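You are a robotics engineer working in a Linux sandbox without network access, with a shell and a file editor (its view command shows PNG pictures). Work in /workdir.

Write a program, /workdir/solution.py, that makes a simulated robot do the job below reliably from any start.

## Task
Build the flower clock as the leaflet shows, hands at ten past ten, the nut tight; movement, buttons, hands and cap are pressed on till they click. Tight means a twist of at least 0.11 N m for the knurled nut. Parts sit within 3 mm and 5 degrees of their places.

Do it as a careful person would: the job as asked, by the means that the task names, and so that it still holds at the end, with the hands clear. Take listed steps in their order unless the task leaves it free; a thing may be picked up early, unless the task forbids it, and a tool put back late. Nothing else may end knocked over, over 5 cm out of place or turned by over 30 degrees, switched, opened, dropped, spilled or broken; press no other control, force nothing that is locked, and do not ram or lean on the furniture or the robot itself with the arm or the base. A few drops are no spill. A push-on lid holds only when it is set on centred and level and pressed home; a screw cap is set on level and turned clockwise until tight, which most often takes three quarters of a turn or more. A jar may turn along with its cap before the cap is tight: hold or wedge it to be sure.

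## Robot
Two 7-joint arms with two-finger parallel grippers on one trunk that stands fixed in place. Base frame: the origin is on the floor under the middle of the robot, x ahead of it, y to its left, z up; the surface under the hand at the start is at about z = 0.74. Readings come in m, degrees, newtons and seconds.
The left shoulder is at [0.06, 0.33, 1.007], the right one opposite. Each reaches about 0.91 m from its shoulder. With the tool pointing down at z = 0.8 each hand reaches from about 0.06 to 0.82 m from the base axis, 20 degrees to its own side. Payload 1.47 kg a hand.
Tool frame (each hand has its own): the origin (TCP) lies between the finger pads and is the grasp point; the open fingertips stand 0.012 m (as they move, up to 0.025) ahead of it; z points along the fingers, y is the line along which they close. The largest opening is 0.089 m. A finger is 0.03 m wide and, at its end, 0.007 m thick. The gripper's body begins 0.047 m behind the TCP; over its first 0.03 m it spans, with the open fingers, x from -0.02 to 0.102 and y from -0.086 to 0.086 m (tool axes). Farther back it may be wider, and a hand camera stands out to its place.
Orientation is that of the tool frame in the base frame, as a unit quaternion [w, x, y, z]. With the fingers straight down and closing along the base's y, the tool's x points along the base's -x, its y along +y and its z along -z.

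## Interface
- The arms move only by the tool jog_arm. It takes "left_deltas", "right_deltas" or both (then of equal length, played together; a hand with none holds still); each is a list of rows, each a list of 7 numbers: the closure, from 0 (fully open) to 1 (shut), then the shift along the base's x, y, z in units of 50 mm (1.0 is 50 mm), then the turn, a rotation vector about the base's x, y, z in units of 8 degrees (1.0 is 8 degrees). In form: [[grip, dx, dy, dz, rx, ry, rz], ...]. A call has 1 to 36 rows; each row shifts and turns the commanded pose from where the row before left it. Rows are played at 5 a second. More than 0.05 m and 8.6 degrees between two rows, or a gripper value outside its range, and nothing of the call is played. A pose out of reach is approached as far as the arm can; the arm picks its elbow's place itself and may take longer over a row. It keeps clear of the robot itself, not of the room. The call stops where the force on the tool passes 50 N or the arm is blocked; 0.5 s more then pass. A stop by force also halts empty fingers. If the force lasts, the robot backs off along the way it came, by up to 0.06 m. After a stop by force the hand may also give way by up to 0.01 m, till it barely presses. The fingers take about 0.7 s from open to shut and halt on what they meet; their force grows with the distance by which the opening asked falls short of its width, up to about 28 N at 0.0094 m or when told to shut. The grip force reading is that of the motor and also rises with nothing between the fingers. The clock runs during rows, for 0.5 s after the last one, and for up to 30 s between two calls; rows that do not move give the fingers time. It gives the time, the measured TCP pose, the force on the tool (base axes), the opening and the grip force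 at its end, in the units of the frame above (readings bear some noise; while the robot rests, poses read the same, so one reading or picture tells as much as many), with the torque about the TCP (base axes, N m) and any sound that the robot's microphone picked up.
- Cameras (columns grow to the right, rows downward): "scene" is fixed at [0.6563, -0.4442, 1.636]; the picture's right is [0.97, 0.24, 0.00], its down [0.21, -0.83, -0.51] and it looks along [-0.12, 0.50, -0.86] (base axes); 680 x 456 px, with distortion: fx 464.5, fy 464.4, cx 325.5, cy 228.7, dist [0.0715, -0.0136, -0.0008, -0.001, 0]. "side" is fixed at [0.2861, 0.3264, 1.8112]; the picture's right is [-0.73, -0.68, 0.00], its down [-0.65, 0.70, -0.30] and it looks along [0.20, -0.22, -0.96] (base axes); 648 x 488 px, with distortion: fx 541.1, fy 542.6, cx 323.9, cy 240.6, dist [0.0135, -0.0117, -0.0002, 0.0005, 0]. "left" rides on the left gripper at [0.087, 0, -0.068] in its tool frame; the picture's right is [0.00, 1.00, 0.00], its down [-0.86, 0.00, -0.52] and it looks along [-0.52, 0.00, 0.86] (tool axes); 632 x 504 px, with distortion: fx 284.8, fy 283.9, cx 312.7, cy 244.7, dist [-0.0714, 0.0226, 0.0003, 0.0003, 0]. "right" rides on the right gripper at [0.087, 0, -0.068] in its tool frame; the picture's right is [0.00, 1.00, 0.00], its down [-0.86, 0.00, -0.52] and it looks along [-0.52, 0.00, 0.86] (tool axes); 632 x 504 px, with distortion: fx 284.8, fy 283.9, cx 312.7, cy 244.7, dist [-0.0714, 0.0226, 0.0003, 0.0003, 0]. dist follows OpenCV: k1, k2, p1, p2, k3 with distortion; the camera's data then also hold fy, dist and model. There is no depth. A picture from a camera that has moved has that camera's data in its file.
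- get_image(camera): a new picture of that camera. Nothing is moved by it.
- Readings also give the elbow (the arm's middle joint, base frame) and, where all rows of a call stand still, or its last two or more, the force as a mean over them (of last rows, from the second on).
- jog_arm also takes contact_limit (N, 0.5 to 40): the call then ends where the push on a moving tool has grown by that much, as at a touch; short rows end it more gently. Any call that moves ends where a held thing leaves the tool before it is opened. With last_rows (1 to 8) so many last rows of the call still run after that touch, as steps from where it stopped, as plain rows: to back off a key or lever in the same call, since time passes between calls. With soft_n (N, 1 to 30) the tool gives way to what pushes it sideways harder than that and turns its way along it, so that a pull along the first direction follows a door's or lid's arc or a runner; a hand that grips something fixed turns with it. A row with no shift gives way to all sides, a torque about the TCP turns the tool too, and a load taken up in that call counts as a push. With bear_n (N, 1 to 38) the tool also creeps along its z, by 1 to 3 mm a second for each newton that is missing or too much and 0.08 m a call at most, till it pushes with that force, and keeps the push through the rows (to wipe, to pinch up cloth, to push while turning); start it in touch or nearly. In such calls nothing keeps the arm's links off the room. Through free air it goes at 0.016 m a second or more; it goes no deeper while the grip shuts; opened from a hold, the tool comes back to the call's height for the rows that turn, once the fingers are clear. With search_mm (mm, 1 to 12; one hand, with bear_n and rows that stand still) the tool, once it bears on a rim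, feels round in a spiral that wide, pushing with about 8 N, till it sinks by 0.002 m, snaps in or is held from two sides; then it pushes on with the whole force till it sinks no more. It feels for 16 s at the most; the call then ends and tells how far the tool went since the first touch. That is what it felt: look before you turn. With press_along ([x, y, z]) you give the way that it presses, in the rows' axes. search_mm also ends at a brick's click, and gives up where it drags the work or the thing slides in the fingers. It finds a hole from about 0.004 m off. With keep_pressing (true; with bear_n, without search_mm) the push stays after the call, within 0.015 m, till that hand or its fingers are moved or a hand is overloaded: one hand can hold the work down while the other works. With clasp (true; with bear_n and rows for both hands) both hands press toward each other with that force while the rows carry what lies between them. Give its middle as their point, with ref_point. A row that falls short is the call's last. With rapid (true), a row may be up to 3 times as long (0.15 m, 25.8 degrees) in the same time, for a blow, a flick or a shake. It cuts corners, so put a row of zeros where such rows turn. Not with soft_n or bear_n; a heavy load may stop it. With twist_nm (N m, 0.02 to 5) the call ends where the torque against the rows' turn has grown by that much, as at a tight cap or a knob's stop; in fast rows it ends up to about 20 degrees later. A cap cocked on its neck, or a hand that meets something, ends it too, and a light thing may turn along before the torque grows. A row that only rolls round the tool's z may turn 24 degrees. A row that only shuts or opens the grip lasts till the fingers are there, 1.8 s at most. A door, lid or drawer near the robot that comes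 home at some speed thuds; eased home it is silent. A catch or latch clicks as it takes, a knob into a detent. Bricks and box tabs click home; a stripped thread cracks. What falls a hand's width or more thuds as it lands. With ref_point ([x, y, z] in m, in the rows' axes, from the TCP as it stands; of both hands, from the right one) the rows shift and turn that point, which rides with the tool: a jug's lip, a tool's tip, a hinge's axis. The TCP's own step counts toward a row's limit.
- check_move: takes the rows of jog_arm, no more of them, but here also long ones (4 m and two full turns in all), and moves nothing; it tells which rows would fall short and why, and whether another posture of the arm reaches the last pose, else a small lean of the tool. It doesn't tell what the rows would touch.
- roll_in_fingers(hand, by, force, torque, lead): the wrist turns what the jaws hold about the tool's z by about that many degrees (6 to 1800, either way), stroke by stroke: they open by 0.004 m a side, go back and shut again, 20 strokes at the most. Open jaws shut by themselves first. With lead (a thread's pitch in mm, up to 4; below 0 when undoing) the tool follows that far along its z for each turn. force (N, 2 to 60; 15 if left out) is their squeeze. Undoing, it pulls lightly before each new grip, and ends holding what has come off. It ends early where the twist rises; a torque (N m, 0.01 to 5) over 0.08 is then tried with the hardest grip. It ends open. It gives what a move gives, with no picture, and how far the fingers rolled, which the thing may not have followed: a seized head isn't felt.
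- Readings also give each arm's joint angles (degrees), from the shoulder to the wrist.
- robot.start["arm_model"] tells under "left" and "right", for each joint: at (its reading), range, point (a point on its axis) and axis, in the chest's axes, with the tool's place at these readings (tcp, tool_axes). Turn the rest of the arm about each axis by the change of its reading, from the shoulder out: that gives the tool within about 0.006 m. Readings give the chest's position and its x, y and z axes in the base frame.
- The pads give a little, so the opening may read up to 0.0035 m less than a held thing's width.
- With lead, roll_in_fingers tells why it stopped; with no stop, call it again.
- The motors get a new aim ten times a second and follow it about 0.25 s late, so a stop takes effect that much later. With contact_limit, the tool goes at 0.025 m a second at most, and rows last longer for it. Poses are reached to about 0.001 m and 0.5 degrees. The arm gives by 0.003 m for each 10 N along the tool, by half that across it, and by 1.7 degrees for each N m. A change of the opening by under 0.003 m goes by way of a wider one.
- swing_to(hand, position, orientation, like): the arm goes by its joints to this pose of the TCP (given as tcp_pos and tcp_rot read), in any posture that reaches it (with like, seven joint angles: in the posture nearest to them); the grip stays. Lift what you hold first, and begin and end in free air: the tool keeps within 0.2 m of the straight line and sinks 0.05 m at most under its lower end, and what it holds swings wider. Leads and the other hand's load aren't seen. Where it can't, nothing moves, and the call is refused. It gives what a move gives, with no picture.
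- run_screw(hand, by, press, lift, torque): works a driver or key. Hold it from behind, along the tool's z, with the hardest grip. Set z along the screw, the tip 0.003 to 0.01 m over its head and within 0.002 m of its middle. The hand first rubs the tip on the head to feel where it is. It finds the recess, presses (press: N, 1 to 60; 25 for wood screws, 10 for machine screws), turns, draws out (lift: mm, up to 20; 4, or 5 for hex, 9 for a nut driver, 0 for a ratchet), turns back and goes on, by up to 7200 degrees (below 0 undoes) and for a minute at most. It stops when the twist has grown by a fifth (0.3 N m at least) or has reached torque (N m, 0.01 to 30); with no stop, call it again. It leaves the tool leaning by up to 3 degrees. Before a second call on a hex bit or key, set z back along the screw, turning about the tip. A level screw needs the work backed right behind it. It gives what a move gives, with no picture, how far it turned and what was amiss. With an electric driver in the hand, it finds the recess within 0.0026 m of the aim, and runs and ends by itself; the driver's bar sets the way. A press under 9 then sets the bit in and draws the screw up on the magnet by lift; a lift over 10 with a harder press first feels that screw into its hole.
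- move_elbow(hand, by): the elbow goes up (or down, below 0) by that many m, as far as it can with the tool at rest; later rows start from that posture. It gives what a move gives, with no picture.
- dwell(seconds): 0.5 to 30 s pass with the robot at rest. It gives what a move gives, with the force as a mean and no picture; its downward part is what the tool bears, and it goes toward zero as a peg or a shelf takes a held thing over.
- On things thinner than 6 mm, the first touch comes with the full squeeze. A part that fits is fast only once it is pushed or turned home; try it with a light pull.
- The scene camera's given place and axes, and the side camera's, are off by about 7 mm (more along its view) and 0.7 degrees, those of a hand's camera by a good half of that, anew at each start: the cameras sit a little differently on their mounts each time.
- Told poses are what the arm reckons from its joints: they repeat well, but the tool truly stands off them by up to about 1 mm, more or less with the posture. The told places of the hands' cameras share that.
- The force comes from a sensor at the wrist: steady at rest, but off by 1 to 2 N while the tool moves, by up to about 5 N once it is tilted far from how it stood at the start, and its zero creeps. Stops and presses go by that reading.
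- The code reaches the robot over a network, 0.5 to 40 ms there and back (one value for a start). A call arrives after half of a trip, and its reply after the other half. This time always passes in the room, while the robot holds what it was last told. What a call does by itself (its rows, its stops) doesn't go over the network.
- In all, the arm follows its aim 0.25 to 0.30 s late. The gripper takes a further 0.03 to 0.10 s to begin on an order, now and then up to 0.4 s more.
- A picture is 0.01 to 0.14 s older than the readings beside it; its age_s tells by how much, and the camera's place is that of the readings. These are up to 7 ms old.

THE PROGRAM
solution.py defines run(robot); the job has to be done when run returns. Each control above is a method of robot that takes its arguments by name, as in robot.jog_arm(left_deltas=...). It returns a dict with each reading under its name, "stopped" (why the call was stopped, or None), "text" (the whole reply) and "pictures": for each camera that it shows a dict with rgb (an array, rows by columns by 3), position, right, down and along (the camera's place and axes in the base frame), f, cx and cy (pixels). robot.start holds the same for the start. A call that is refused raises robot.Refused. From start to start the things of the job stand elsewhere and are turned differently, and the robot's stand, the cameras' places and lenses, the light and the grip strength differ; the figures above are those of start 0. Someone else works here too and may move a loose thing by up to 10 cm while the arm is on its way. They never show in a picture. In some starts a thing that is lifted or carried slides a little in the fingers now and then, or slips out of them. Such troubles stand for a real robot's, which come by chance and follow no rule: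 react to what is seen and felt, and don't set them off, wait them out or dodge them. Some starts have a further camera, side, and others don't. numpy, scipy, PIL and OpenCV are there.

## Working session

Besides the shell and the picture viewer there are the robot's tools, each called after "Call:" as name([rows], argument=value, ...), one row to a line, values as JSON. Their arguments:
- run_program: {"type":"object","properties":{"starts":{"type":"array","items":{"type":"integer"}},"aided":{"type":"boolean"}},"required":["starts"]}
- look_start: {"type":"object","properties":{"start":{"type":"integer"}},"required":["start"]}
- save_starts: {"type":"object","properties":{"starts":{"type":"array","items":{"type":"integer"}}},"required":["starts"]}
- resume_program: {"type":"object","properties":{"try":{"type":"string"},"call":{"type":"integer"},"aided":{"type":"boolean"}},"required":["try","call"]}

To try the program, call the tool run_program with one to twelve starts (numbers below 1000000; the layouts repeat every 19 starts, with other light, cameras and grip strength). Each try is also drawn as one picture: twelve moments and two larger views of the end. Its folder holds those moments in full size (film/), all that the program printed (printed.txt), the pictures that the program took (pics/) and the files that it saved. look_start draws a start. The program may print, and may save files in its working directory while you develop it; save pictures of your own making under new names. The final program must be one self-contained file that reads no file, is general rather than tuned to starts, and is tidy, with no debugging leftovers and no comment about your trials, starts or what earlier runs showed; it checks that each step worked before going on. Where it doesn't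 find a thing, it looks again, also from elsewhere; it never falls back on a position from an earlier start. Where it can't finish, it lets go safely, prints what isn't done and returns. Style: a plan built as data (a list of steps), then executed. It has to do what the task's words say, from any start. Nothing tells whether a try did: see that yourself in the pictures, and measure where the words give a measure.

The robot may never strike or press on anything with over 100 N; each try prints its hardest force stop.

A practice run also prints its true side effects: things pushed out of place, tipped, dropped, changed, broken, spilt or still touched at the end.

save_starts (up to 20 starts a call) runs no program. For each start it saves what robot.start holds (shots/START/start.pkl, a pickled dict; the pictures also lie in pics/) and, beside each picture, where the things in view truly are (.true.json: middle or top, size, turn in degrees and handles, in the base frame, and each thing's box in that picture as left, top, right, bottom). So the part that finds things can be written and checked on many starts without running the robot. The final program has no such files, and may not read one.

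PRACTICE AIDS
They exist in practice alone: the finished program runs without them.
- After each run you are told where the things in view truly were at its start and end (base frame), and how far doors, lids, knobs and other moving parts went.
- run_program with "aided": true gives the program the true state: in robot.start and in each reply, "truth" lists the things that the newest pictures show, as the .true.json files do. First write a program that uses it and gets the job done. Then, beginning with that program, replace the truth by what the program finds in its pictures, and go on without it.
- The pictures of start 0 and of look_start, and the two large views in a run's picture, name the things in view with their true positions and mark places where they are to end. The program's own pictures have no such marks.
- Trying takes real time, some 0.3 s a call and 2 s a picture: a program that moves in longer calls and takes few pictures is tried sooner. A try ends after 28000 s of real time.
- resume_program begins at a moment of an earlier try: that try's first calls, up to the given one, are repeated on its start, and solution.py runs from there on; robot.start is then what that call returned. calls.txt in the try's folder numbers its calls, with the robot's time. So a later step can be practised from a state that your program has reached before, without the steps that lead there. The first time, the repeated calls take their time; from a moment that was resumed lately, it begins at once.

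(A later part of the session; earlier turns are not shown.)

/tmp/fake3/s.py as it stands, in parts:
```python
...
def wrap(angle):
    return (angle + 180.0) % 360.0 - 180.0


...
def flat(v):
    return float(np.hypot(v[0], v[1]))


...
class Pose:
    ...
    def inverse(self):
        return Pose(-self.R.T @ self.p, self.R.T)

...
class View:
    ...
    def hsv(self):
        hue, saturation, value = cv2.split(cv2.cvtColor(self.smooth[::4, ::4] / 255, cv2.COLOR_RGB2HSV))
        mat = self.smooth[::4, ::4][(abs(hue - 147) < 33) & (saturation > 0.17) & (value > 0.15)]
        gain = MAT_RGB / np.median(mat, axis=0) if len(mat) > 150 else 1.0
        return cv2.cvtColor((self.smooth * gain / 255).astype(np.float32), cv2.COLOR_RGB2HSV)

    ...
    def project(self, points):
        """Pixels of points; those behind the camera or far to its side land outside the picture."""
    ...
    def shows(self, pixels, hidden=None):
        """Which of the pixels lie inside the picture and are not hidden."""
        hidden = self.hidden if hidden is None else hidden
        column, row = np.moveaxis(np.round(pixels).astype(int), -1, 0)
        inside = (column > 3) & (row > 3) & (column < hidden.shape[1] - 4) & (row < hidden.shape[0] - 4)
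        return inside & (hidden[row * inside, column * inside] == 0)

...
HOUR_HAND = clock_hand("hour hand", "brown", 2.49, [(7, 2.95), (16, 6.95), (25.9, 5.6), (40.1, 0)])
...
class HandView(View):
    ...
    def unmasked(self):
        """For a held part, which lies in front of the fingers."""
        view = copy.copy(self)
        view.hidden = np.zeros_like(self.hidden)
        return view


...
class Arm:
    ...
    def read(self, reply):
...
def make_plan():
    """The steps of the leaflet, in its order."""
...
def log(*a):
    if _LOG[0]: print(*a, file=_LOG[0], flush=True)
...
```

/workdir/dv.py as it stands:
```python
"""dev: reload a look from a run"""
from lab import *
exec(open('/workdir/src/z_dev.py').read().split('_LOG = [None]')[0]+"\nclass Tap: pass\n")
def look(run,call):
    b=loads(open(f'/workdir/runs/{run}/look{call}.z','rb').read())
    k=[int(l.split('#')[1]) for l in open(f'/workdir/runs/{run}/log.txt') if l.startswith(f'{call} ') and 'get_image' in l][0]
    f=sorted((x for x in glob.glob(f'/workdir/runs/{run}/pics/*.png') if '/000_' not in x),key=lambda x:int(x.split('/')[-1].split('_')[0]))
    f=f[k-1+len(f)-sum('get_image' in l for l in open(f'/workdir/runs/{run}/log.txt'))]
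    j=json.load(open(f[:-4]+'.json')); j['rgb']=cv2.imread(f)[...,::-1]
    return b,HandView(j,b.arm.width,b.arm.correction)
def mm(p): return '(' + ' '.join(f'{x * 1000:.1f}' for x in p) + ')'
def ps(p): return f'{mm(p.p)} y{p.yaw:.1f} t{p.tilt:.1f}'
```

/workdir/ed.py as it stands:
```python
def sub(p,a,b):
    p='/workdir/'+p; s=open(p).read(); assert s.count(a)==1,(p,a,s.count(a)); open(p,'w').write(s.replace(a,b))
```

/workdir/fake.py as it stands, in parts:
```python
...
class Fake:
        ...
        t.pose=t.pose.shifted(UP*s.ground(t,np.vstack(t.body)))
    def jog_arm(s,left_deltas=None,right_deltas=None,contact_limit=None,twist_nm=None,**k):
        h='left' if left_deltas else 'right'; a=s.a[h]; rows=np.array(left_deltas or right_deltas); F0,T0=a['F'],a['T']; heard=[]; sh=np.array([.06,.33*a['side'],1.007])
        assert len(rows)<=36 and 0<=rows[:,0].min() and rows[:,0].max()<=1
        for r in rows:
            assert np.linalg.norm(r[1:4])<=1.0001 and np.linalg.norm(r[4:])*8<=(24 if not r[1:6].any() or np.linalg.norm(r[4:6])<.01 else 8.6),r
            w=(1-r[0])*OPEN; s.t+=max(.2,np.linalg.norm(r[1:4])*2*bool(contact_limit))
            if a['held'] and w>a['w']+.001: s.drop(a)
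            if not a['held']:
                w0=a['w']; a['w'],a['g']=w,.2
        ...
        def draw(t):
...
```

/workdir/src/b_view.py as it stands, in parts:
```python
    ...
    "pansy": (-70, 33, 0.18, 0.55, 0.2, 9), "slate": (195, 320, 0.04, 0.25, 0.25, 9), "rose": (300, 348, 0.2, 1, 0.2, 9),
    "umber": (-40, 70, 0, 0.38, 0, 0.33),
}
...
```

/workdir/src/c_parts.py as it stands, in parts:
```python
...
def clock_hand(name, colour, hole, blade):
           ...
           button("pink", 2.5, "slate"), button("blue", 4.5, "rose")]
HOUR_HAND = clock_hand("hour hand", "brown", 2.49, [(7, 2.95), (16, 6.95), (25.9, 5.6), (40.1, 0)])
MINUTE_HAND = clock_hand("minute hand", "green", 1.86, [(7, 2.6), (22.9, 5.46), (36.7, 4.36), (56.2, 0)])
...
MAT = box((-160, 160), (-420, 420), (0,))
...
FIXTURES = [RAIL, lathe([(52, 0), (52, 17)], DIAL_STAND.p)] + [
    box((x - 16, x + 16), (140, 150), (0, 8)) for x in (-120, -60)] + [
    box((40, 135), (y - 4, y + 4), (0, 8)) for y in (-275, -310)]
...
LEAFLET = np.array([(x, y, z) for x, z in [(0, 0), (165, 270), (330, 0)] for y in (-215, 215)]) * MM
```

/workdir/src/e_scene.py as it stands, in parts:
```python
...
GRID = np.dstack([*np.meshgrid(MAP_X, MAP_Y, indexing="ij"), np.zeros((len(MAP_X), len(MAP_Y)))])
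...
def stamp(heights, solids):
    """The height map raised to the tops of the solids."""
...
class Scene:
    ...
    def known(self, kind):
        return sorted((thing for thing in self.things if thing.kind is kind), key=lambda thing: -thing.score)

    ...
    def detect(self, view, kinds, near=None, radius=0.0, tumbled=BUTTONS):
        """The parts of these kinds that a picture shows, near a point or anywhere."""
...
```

View /workdir/v/a.png

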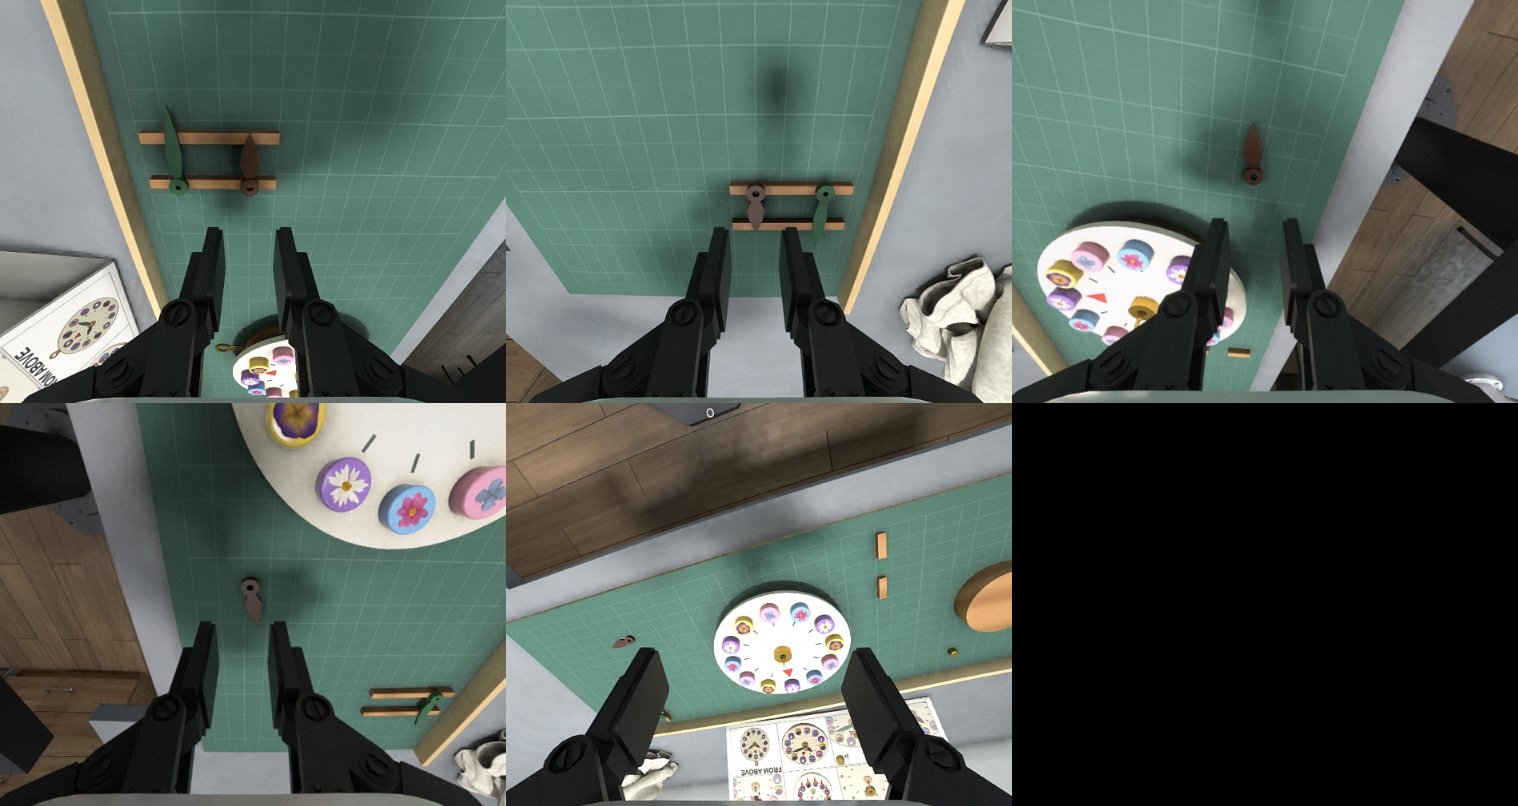

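```bash
cd /workdir; grep -n "" runs/019_start3/log.txt | awk -F: '$1>0' | sed -n '/:582 /,$p' | cut -d: -f2- | grep -v -E 'get_image|seen_at|see_clock|swing|travel' | sed -E 's/stopped in row ([0-9]*) \([a-z]* hand\): /STOP\1 /; s/contact_limit/cl/; s/ [0-9]\.[0-9]s:/:/; s/the force on the tool changed.{0,3}//; s/ a0 / /; s/ Tz-?0\.0[0-3]? / /; s/ +/ /g; s/, /,/g; s/ q-?[0-9]*,-?[0-9]*,/ q/' | cut -c1-160 | head -90
```

```text
 plan_grasp: hour hand (557.4 -70.9 749.1) y-80.2 t0.0 s0.95: left grip (557.4 -70.9 774.9) yaw 100 lean 0 in(0.0 0.0 25.8) ground True play 0.006
 inspect: hour hand (557.4 -70.9 749.1) y-80.2 t0.0 s0.95 -> None
 plan_grasp: hour hand (575.4 -156.2 749.2) y-80.0 t0.0 s0.99: left grip (575.4 -156.2 775.0) yaw 100 lean 0 in(-0.0 0.0 25.7) ground True play 0.006
 inspect: hour hand (575.4 -156.2 749.2) y-80.0 t0.0 s0.99 -> hour hand (575.4 -156.5 749.1) y-79.5 t0.0 s0.79
 plan_grasp: hour hand (575.4 -156.5 749.1) y-79.5 t0.0 s0.79: left grip (575.4 -156.5 774.9) yaw 101 lean 0 in(-0.0 -0.0 25.8) ground True play 0.006
590 960s l take.grasp.move 4r d(0.9 -0.3 -53.4) -> (575.1 -158.0 788.7) F[-0.7,0.5,0.1] w26.0 g0.0 q-28 
591 962s l take.grasp.feel 10r d(-0.7 0.4 -17.4) {'cl': 2.0} -> (573.9 -157.7 774.3) F[-0.7,0.5,0.7] w26.0 g0.3 q-28 STOP10 
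592 963s l take.grasp.shift 2r d(0.0 0.0 0.9) -> (574.0 -157.7 775.4) F[-0.7,0.5,-0.1] w26.0 g0.1 q-28 
593 964s l take.grasp.close_on 1r d(0.0 0.0 0.0) -> (574.0 -157.7 775.4) F[-0.6,0.7,0.2] w13.9 g27.9 q-28 
 see_load: (-0.1 0.1 25.8) y0.2 t179.6 world (637.4 64.6 816.9) y53.7 t0.4 [sup 0.80 n164 b0.13]
 gap: 24.6 off (-0.6 -1.5 24.6)
596 971s l bring.feel 6r d(0.6 1.5 -17.1) {'cl': 2.0} -> (636.8 64.5 824.9) F[-0.5,0.5,0.3] w13.9 g28.2 q78 
 see_load: (-0.1 -0.0 25.8) y0.4 t179.7 world (638.0 65.6 799.3) y53.4 t0.3 [sup 0.74 n163 b0.10]
 gap: 7.0 off (-0.2 -0.2 7.0)
598 974s l lower.settles.feel 9r d(0.2 0.2 -12.0) {'cl': 3} -> (637.5 64.7 817.6) F[-0.6,0.8,-0.4] w13.9 g27.9 q78 STOP8 nap
599 975s l release.open_to 1r d(0.0 0.0 0.0) -> (637.5 65.0 818.7) F[-0.6,0.5,0.3] w20.8 g0.1 q78 
=== step 18 minute hand after call 603
 plan_grasp: minute hand (764.2 -205.9 757.2) y-90.1 t0.0 s0.96: right CARRY (764.2 -205.4 784.8) yaw 90 lean 12 in(6.3 0.0 27.0) ground True play 0.006
 inspect: minute hand (764.2 -205.9 757.2) y-90.1 t0.0 s0.96 -> minute hand (763.9 -205.6 757.2) y-90.1 t0.0 s0.89
 plan_grasp: minute hand (763.9 -205.6 757.2) y-90.1 t0.0 s0.89: right CARRY (763.9 -205.1 784.9) yaw 90 lean 12 in(6.3 -0.0 27.0) ground True play 0.006
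609 991s r take.grasp.move 4r d(-0.8 0.5 -45.4) -> (763.7 -203.3 798.5) F[0.5,-0.2,-0.4] w25.7 g0.1 q96 
610 994s r take.grasp.feel 10r d(0.3 -0.6 -17.8) {'cl': 2.0} -> (763.3 -203.8 783.6) F[0.3,-0.4,0.6] w25.7 g0.3 q96 STOP10 the force on the tool change 
611 994s r take.grasp.shift 2r d(0.0 0.0 0.9) -> (763.1 -204.0 784.7) F[0.5,-0.1,-0.1] w25.7 g0.0 q96 
612 996s r take.grasp.close_on 1r d(0.0 0.0 0.0) -> (763.1 -203.9 784.6) F[0.6,-0.1,-0.3] w13.9 g28.0 q96 
614 1000s r take.set_down.move 4r d(0.5 0.6 -48.1) -> (556.6 -71.6 796.3) F[0.8,-0.1,-0.4] w13.9 g27.9 q99 
615 1002s r take.set_down.feel 10r d(0.0 0.0 -26.0) {'cl': 2.0} -> (556.4 -71.8 776.6) F[0.4,-0.1,-0.1] w13.9 g27.6 q99 STOP8 
616 1003s r take.set_down.release.open_to 1r d(0.0 0.0 0.0) -> (556.3 -71.8 776.6) F[0.5,-0.1,-0.1] w20.8 g0.0 q99 
 plan_grasp: minute hand (556.4 -73.6 749.6) y-79.7 t0.0 s2.00: right grip (557.3 -78.5 775.4) yaw -80 lean 0 in(5.0 -0.0 25.7) ground True play 0.006
 inspect: minute hand (556.4 -73.6 749.6) y-79.7 t0.0 s2.00 -> minute hand (556.4 -74.2 749.2) y-78.3 t0.0 s0.95
 plan_grasp: minute hand (556.4 -74.2 749.2) y-78.3 t0.0 s0.95: right grip (557.4 -79.1 774.9) yaw -78 lean 0 in(5.0 0.0 25.7) ground True play 0.006
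620 1012s r take.grasp.move 4r d(-0.7 -0.7 -53.3) -> (557.0 -78.6 787.4) F[0.6,-0.3,-0.1] w26.0 g0.1 q-53 
621 1014s r take.grasp.feel 10r d(0.6 0.7 -16.6) {'cl': 2.0} -> (558.0 -77.8 774.3) F[0.7,-0.4,0.4] w26.0 g0.6 q-52 STOP10 the force on the tool change 
622 1015s r take.grasp.shift 2r d(0.0 0.0 0.9) -> (557.9 -77.7 775.2) F[0.7,-0.4,0.0] w26.0 g0.1 q-52 
623 1016s r take.grasp.close_on 1r d(0.0 0.0 0.0) -> (557.8 -77.7 775.2) F[0.6,-0.3,0.2] w13.9 g27.8 q-52 
 see_load: (5.2 -0.3 25.8) y-179.0 t177.7 world (637.8 66.1 816.4) y-62.1 t2.1 [sup 0.52 n133 b-0.05]
626 1020s r bring.line_up.move 2r d(-0.8 -1.7 0.2) a2 -> (640.3 61.1 842.9) F[0.4,-0.2,0.0] w13.6 g28.2 q-73 
 see_load: (5.5 -0.1 25.8) y-179.0 t175.0 world (637.7 63.6 817.3) y-61.2 t2.8 [sup 0.64 n134 b-0.28]
628 1021s r bring.line_up.move 2r d(-1.4 1.1 0.2) a3 -> (638.7 62.0 843.2) F[0.7,-0.3,-0.2] w13.6 g28.1 q-71 
 see_load: (5.6 -0.0 25.7) y-178.4 t174.8 world (636.8 63.6 817.8) y-61.9 t0.3 [sup 0.55 n139 b0.02]
 gap: 20.0 off (-0.1 0.1 20.0)
630 1023s r bring.feel 5r d(0.1 -0.1 -12.0) {'cl': 2.0} -> (638.8 62.3 831.0) F[0.9,-0.8,-0.2] w13.6 g27.5 q-71 
 see_load: (5.4 0.0 25.7) y-178.3 t176.5 world (636.8 63.4 805.3) y-61.9 t1.6 [sup 0.61 n142 b0.29]
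632 1024s r lower.line_up.move 2r d(0.8 -0.6 -0.1) a2 -> (639.8 61.6 830.8) F[0.6,-0.1,-0.1] w13.6 g27.4 q-72 
 see_load: (5.5 0.0 25.7) y-178.8 t175.6 world (637.7 63.4 805.1) y-60.9 t0.6 [sup 0.64 n140 b0.15]
 gap: 7.4 off (0.4 -0.0 7.4)
634 1026s r lower.settles.feel 9r d(-0.4 0.0 -12.4) {'cl': 3} -> (639.6 61.5 823.5) F[1.4,0.3,0.2] w13.6 g27.9 q-72 STOP8 ap
635 1027s r release.open_to 1r d(0.0 0.0 0.0) -> (639.5 61.3 823.4) F[0.4,-0.4,0.2] w20.8 g0.1 q-72 
642 1035s r let_go.open_to 1r d(0.0 0.0 0.0) -> (637.0 63.8 842.5) F[0.6,-0.1,-0.4] w28.8 g0.0 q60 
654 1058s r take_in_place.grasp.move 2r d(-0.4 0.1 -1.0) -> (638.8 64.3 840.0) F[1.0,-0.5,-0.4] w26.4 g0.1 q-65 
655 1061s r take_in_place.grasp.feel 10r d(-0.7 0.2 -17.6) {'cl': 2.0} -> (637.8 64.4 821.6) F[0.6,-0.4,-0.1] w26.4 g0.1 q-65 
656 1062s r take_in_place.grasp.move 2r d(0.3 0.1 4.2) -> (637.8 64.6 825.6) F[0.7,-0.2,-0.1] w26.4 g0.0 q-65 
657 1063s r take_in_place.grasp.close_on 1r d(0.0 0.0 0.0) -> (638.1 64.5 827.7) F[1.5,0.2,1.4] w2.5 g24.1 q-65 
658 1064s r let_go.open_to 1r d(0.0 0.0 0.0) -> (638.2 64.6 827.0) F[1.1,-0.1,1.1] w11.2 g0.2 q-65 
667 1077s r take_in_place.grasp.move 2r d(-0.1 -0.1 -1.2) -> (638.2 64.6 839.2) F[0.7,-0.3,-0.1] w25.7 g0.0 q-68 
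668 1079s r take_in_place.grasp.feel 10r d(-0.4 -0.1 -17.3) {'cl': 2.0} -> (638.1 64.6 821.6) F[0.7,0.0,0.1] w25.7 g0.0 q-67 
669 1080s r take_in_place.grasp.move 2r d(-0.3 -0.1 3.7) -> (637.1 64.2 825.8) F[1.0,0.0,0.0] w25.7 g0.1 q-67 
670 1081s r take_in_place.grasp.close_on 1r d(0.0 0.0 0.0) -> (638.5 64.5 827.8) F[2.4,0.6,2.4] w2.5 g24.7 q-68 
671 1082s r let_go.open_to 1r d(0.0 0.0 0.0) -> (637.4 64.4 827.0) F[0.1,-0.8,2.6] w10.9 g0.1 q-67 
680 1094s r take_in_place.grasp.move 2r d(-0.1 -0.0 -1.7) -> (639.3 65.6 840.1) F[0.5,0.0,-0.3] w26.4 g0.0 q-66 
681 1097s r take_in_place.grasp.feel 10r d(-0.1 -0.0 -17.8) {'cl': 2.0} -> (639.2 66.0 821.4) F[0.9,-0.3,-0.4] w26.4 g0.0 q-66 
682 1098s r take_in_place.grasp.move 2r d(0.0 -0.4 4.3) -> (639.4 65.8 826.0) F[0.6,0.0,-0.5] w26.4 g0.0 q-66 
683 1099s r take_in_place.grasp.close_on 1r d(0.0 0.0 0.0) -> (639.8 65.1 827.5) F[-0.3,-0.5,2.2] w2.5 g24.3 q-66 
684 1100s r let_go.open_to 1r d(0.0 0.0 0.0) -> (640.0 65.3 827.0) F[1.5,0.6,2.0] w10.9 g0.1 q-66 
693 1112s r take_in_place.grasp.move 2r d(0.3 0.9 -0.9) -> (638.2 70.6 839.3) F[0.9,0.1,0.0] w25.7 g0.1 q-68 
694 1115s r take_in_place.grasp.feel 10r d(-0.2 -0.3 -17.1) {'cl': 2.0} -> (638.3 70.6 822.2) F[0.7,0.1,-0.2] w25.7 g0.1 q-67 
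695 1116s r take_in_place.grasp.move 2r d(-0.3 -0.3 3.4) -> (637.7 69.6 826.2) F[0.7,-0.4,-0.6] w25.7 g0.1 q-68 
696 1117s r take_in_place.grasp.close_on 1r d(0.0 0.0 0.0) -> (638.1 69.9 827.7) F[-0.2,-0.3,2.2] w2.5 g24.6 q-68 
697 1119s r let_go.open_to 1r d(0.0 0.0 0.0) -> (638.5 69.8 826.7) F[0.7,0.0,2.5] w9.9 g0.1 q-68 
706 1131s r take_in_place.grasp.move 2r d(-0.5 0.5 -1.1) -> (640.6 66.6 839.6) F[0.3,-0.2,-0.4] w25.7 g0.1 q-69 
707 1134s r take_in_place.grasp.feel 10r d(-0.5 -0.6 -17.2) {'cl': 2.0} -> (639.4 65.9 822.3) F[0.5,-0.1,-0.3] w25.7 g0.1 q-68 
708 1135s r take_in_place.grasp.move 2r d(0.7 0.1 3.5) a1 -> (640.1 65.4 825.7) F[0.5,0.3,0.0] w25.7 g0.1 q-68 
709 1136s r take_in_place.grasp.close_on 1r d(0.0 0.0 0.0) -> (640.6 65.7 827.5) F[-0.1,-0.2,2.1] w2.5 g24.2 q-68 
710 1137s r withdraw.let_go.open_to 1r d(0.0 0.0 0.0) -> (640.0 65.6 827.0) F[0.9,0.1,1.9] w11.2 g0.4 q-68 
```

```bash
cd /workdir; sed -n '/^635 /,/^654 /p' runs/019_start3/log.txt | grep -E 'seen_at|see_clock|get_image' | cut -c1-150 | head -24; cat > t33.py <<'E'
from dv import *
ims=[]
for call in (637,639,641):
    b,v=look('019_start3',call)
    st=make_plan()[18]; pl=b.scene.clock.pose*st.seat
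    uv=v.project(pl.p).astype(int)
    bx=[max(uv[0]-130,0),max(uv[1]-130,0),uv[0]+130,uv[1]+130]
    ims.append(cv2.resize(draw(v,[pl(s) for s in st.kind.shape],520,box=bx),(520,520)))
cv2.imwrite('v/a.png',np.hstack(ims)[...,::-1])
E
python t33.py
```

```text
637 r on_seat.look get_image #148
   see_clock 0.1s: True (636.8 63.3 781.9) y-1.3 t0.2 [sup 0.67 n1488 b-0.20]
   seen_at 0.0s: minute hand (637.3 63.3 797.9) y-62.2 t0.2 s0.28 miss (0.2 0.3 0.0) y-1.0 t0.0 [sup 0.55 n117 b0.05]
639 r on_seat.look get_image #149
   see_clock 0.1s: True (637.1 63.2 781.8) y-1.0 t0.1 [sup 0.73 n1458 b-0.14]
   seen_at 0.0s: minute hand (637.3 63.2 797.4) y-62.2 t0.1 s0.42 miss (0.1 0.2 -0.5) y-1.3 t0.0 [sup 0.51 n118 b-0.18]
641 r on_seat.look get_image #150
   see_clock 0.1s: True (637.1 63.3 781.6) y-1.0 t0.2 [sup 0.87 n1469 b-0.16]
   seen_at 0.0s: minute hand (637.4 63.8 797.7) y-62.5 t0.2 s0.32 miss (-0.2 0.4 0.1) y-1.6 t0.0 [sup 0.41 n165 b0.09]
645 r find_clock.look_from.look get_image #151
   see_clock 0.1s: True (636.4 63.3 781.8) y-1.0 t0.2 [sup 0.82 n798 b-0.16]
650 r look_from.look get_image #152
652 r on_seat.look get_image #153
   see_clock 0.1s: True (637.1 63.1 781.8) y-1.0 t0.0 [sup 0.85 n1351 b-0.12]
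   seen_at 0.0s: minute hand (637.6 63.4 797.5) y-60.2 t0.0 s0.39 miss (0.0 0.6 -0.3) y0.8 t0.0 [sup 0.61 n148 b-0.45]
   seen_at 0.0s: minute hand (637.0 63.6 799.9) y-64.5 t0.0 s0.34 miss (-0.4 0.2 2.1) y-3.5 t0.0 [sup 0.34 n149 b0.39]
   seen_at 0.0s: minute hand (638.1 63.3 800.7) y-68.7 t0.0 s0.72 miss (0.4 1.0 2.9) y-7.7 t0.0 [sup 0.72 n158 b0.04]
   seen_at 0.0s: minute hand (636.9 63.0 809.0) y-60.9 t0.0 s0.16 miss (0.0 -0.1 11.2) y0.1 t0.0 [sup 0.32 n167 b0.27]
   seen_at 0.0s: minute hand (636.6 63.5 813.3) y-60.0 t0.0 s0.10 miss (-0.5 -0.2 15.5) y1.0 t0.0 [sup 0.23 n167 b0.05]
   seen_at 0.0s: minute hand (637.5 62.5 818.8) y-61.6 t0.0 s0.12 miss (0.8 0.1 21.0) y-0.6 t0.0 [sup 0.28 n169 b0.21]
```

View /workdir/v/a.png

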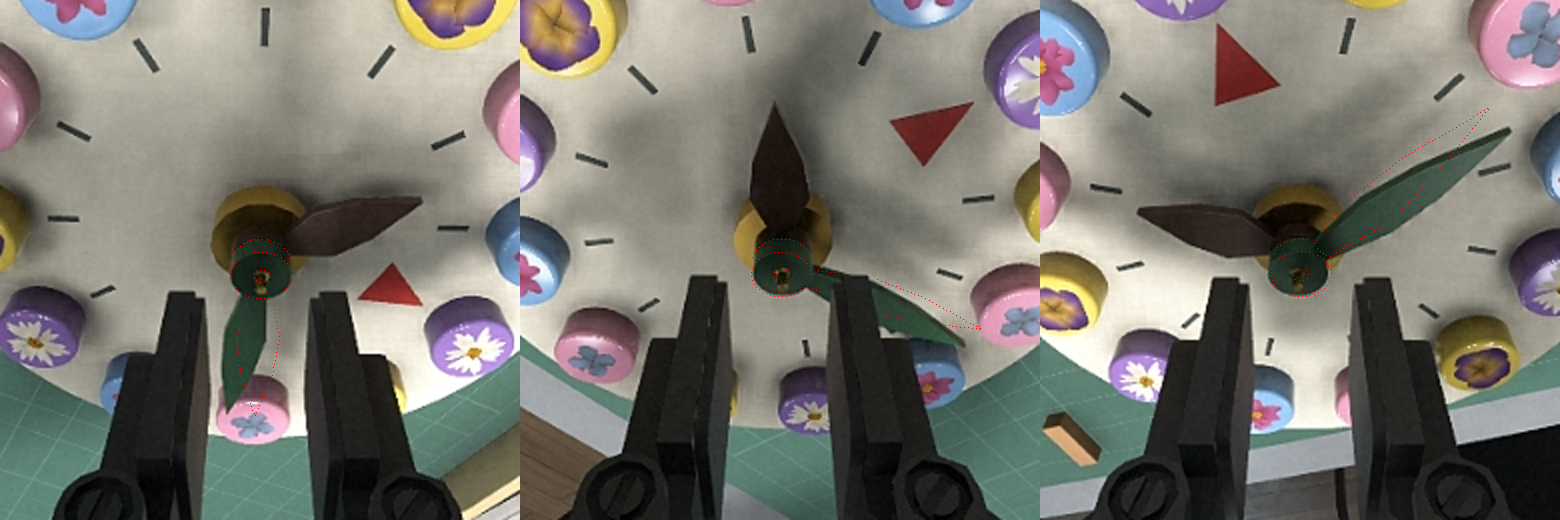

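```bash
cd /workdir; cat > t33.py <<'E'
from dv import *
ims=[]
for call in (625,633,597):
    b,v=look('019_start3',call)
    ld=b.arm.load; pl=v.tool*ld.pose
    uv=v.project(pl.p).astype(int)
    bx=[max(uv[0]-110,0),max(uv[1]-110,0),uv[0]+110,uv[1]+110]
    ims.append(cv2.resize(draw(v.unmasked(),[pl(s) for s in ld.kind.shape],520,box=bx),(520,520)))
cv2.imwrite('v/a.png',np.hstack(ims)[...,::-1])
E
python t33.py
```

```text
(no output)
```

View /workdir/v/a.png

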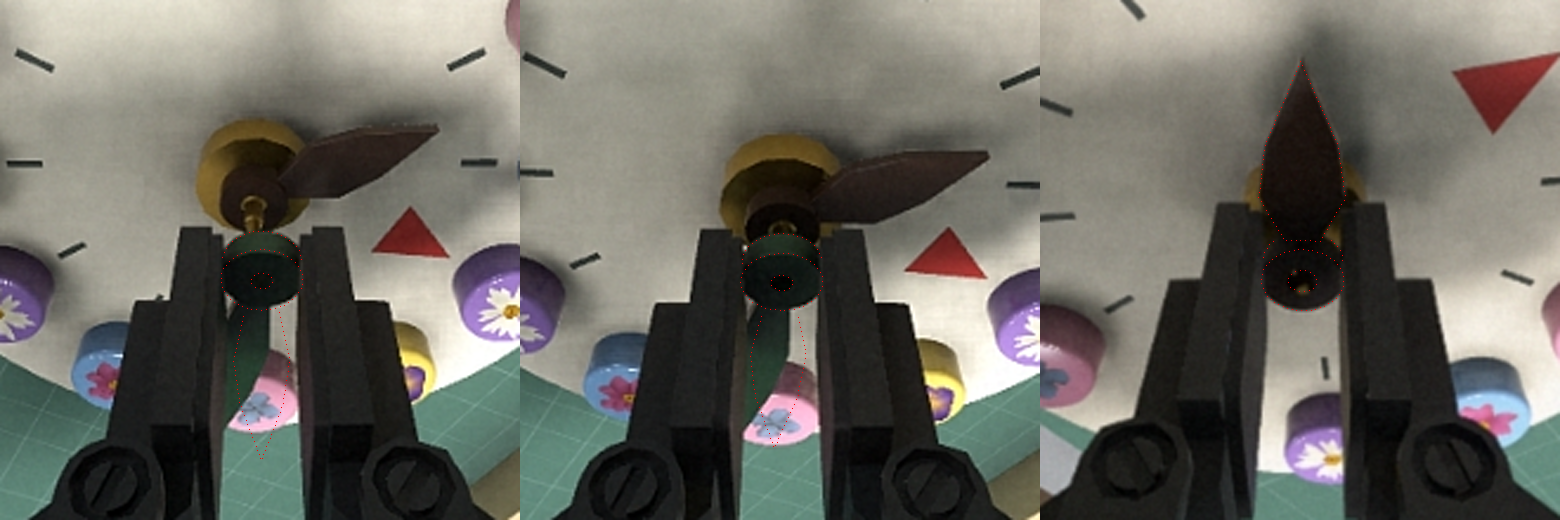

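```bash
cd /workdir; python - <<'E'
import json,glob,pickle
f=glob.glob('shots/8/pics/*scene.true.json')[0]
d=json.load(open(f)); print([k for k in d])
for t in d['things']:
    if any(w in t['name'] for w in ('purple','hand','washer','dial')): print(t)
s=pickle.load(open('shots/8/start.pkl','rb'))
for j in s['arm_model']['right']['joints'] if 'joints' in s['arm_model']['right'] else s['arm_model']['right']: print(j)
E
cat > t34.py <<'E'
from dv import *
import re
H=[]
for run in ('019_start0','019_start3'):
    L=open(f'runs/{run}/log.txt').read().split('\n'); on=False
    for l in L:
        if l.startswith('=== step 17'): on=True
        if on and 'get_image' in l and ('inspect' in l or 'line_up' in l or 'on_seat' in l):
            c=int(l.split()[0]); b,v=look(run,c)
            ps_=[t.pose for t in b.scene.known(HOUR_HAND)]+[b.scene.clock.pose*p for k,p in b.fitted if k is HOUR_HAND]
            if b.arm.load and b.arm.load.kind is HOUR_HAND: ps_=[v.tool*b.arm.load.pose]
            for p in ps_[:1]:
                uv=v.project(p(HOUR_HAND.paint[0][0])); ok=v.shows(uv)
                if ok.sum()>5:
                    x=v.hsv[uv[ok,1].round().astype(int),uv[ok,0].round().astype(int)]; x[:,0]=wrap(x[:,0]); H.append(np.r_[c,np.median(x,0)])
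H=np.array(H); print(len(H)); print(np.round(H[::2],2))
E
python t34.py
```

```text
['time_s', 'things']
{'name': 'rubber washer', 'centre': [0.482, 0.165, 0.758], 'size': [0.026, 0.026, 0.002], 'yaw': -90.0, 'tilt': 0, 'foot_top_z': [0.757, 0.759], 'box': [372, 256, 385, 266]}
{'name': 'brass washer', 'centre': [0.542, 0.165, 0.758], 'size': [0.022, 0.022, 0.002], 'yaw': -90.0, 'tilt': 0, 'foot_top_z': [0.757, 0.759], 'box': [350, 271, 362, 281]}
{'name': 'clock dial', 'centre': [0.602, 0.32, 0.774], 'size': [0.19, 0.19, 0.017], 'yaw': -55.0, 'tilt': 0, 'foot_top_z': [0.766, 0.783], 'box': [332, 298, 447, 403]}
{'name': 'purple flower button', 'centre': [0.473, 0.085, 0.754], 'size': [0.024, 0.024, 0.01], 'yaw': -177.0, 'tilt': 0, 'foot_top_z': [0.749, 0.759], 'box': [350, 231, 362, 243]}
{'name': 'purple flower button', 'centre': [0.496, -0.357, 0.754], 'size': [0.024, 0.024, 0.01], 'yaw': -99.0, 'tilt': 0, 'foot_top_z': [0.749, 0.759], 'box': [231, 134, 241, 143]}
{'name': 'purple flower button', 'centre': [0.42, -0.362, 0.745], 'size': [0.024, 0.024, 0.01], 'yaw': 152.0, 'tilt': 180, 'foot_top_z': [0.74, 0.75], 'box': [255, 125, 265, 133]}
at
range
point
axis
slides
tcp
tool_axes
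37
[[411.    20.42   0.51   0.28]
 [425.    17.44   0.31   0.37]
 [442.    21.48   0.42   0.29]
 [451.    24.08   0.52   0.15]
 [502.    20.71   0.27   0.23]
 [518.    21.33   0.32   0.22]
 [534.    21.84   0.53   0.22]
 [551.    20.7    0.49   0.2 ]
 [563.    19.26   0.24   0.31]
 [580.   149.04   0.27   0.45]
 [586.   148.55   0.29   0.26]
 [595.    24.09   0.5    0.09]
 [625.    21.47   0.4    0.16]
 [629.    19.29   0.38   0.16]
 [633.    19.93   0.38   0.14]
 [639.    22.38   0.48   0.1 ]
 [652.    19.3    0.2    0.55]
 [678.    18.8    0.21   0.54]
 [704.    18.81   0.2    0.53]]
```

```bash
cd /workdir; python - <<'E'
from ed import sub
sub('src/b_view.py','''    "umber": (-40, 70, 0, 0.38, 0, 0.33),''','''    "umber": (-40, 70, 0, 0.38, 0, 0.33), "chestnut": (10, 26, 0.3, 0.62, 0.05, 0.34),''')
sub('src/c_parts.py','''HOUR_HAND = clock_hand("hour hand", "brown", 2.49''','''HOUR_HAND = clock_hand("hour hand", "brown chestnut", 2.49''')
import pickle
s=pickle.load(open('shots/8/start.pkl','rb')); print(s['arm_model']['right']['range'])
E
cat > t34.py <<'E'
from dv import *
import re
for run in ('019_start0','019_start3','019_start5','019_start2'):
    L=open(f'runs/{run}/log.txt').read().split('\n'); out=[]
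    for l in L:
        if 'get_image' in l and ('inspect' in l or 'find.' in l):
            c=int(l.split()[0]); b,v=look(run,c)
            k=b.scene.known(HOUR_HAND); b.scene.things=[t for t in b.scene.things if t.kind is not HOUR_HAND]
            b.scene.fixed=None; sc=b.scene
            x, y, _ = np.moveaxis(sc.leaflet.inverse()(GRID), -1, 0); depth, half_width, top = LEAFLET[3]
            sc.fixed = stamp((sc.leaflet.p[2] + np.maximum(1 - abs(x / depth - 1), 0) * top * (abs(y) < half_width)).astype(np.float32), map(sc.board, [MAT] + FIXTURES))
            vis=bool(k) and v.shows(v.project(k[0].pose(np.array([[0,0,0],[.04,0,0]])))).all()
            f=sc.detect(v,[HOUR_HAND])
            if vis or f: out.append(f"{c}:{'V' if vis else '-'}{','.join(f'{t.score:.2f}'+('' if k and flat(t.pose.p-k[0].pose.p)<.004 else '!') for t in f)}")
    print(run,' '.join(out))
E
python t34.py
```

```text
[[-175.0, 175.0], [-116.0, 118.0], [-175.0, 175.0], [-3.0, 181.0], [-175.0, 175.0], [-95.0, 178.0], [-175.0, 175.0]]
019_start0 28:V0.95,0.93! 217:V0.96 233:V0.97 261:V0.85,0.77! 289:-0.84 317:V0.97 366:V0.92 411:V0.89 413:-0.94! 418:V0.85 420:-0.95! 425:V0.86 436:V0.91 438:-0.70! 442:V0.98
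019_start3 28:V0.91 204:V0.97,0.67! 220:V0.83 255:V0.94 288:V0.90 290:-0.99 327:V0.91 410:V0.94 530:V0.95 532:-0.95! 534:V0.94 536:-0.97! 538:V0.92 551:V0.99 555:-0.91! 557:V0.96 559:-0.93! 563:V0.95 586:V0.99! 588:V0.96
019_start5 28:V0.97 265:V0.95,0.65! 390:-0.96
019_start2 28:V0.82,0.74! 174:-0.99 193:-0.96 212:V0.90
```

```bash
cd /workdir; cat >> dv.py <<'E'
_look=look
def look(run,call):
    b,v=_look(run,call); sc=b.scene
    if sc.leaflet:
        x, y, _ = np.moveaxis(sc.leaflet.inverse()(GRID), -1, 0); depth, half_width, top = LEAFLET[3]
        sc.fixed = stamp((sc.leaflet.p[2] + np.maximum(1 - abs(x / depth - 1), 0) * top * (abs(y) < half_width)).astype(np.float32), map(sc.board, [MAT] + FIXTURES))
    return b,v
def crop(v,solids,at,r=60,size=300):
    uv=v.project(at).astype(int); bx=[max(uv[0]-r,0),max(uv[1]-r,0),uv[0]+r,uv[1]+r]
    return cv2.resize(draw(v,solids,size,box=bx),(size,size))
def show(ims,n=5,f='v/a.png'):
    ims=list(ims); ims+=[ims[0]*0]*(-len(ims)%n if len(ims)>n else 0)
    cv2.imwrite('/workdir/'+f,np.vstack([np.hstack(ims[i:i+n]) for i in range(0,len(ims),n)])[...,::-1])
E
cat > t34.py <<'E'
from dv import *
ims=[]
for run,c in [('019_start0',28),('019_start0',261),('019_start3',204),('019_start5',265),('019_start2',28)]:
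    b,v=look(run,c); b.scene.things=[t for t in b.scene.things if t.kind is not HOUR_HAND]
    t=b.scene.detect(v,[HOUR_HAND])[1]; print(ps(t.pose),t.dbg)
    ims.append(crop(v,[t.pose(s) for s in t.kind.shape],t.pose.p,40))
show(ims)
E
python t34.py
```

```text
(603.8 -147.9 749.4) y-89.1 t0.0 (0.93, np.float64(1.0), 1.0, np.float64(-0.05))
(609.9 -164.5 749.4) y-90.0 t0.0 (0.77, np.float64(0.75), 1.0, np.float64(-0.03))
(716.9 -198.9 749.2) y-88.2 t0.0 (0.84, np.float64(1.0), 1.0, np.float64(0.04))
(672.3 -149.6 749.0) y-90.7 t0.0 (0.82, np.float64(0.88), 1.0, np.float64(-0.01))
(560.0 -167.4 748.4) y-89.3 t0.0 (0.74, np.float64(1.0), 1.0, np.float64(0.14))
```

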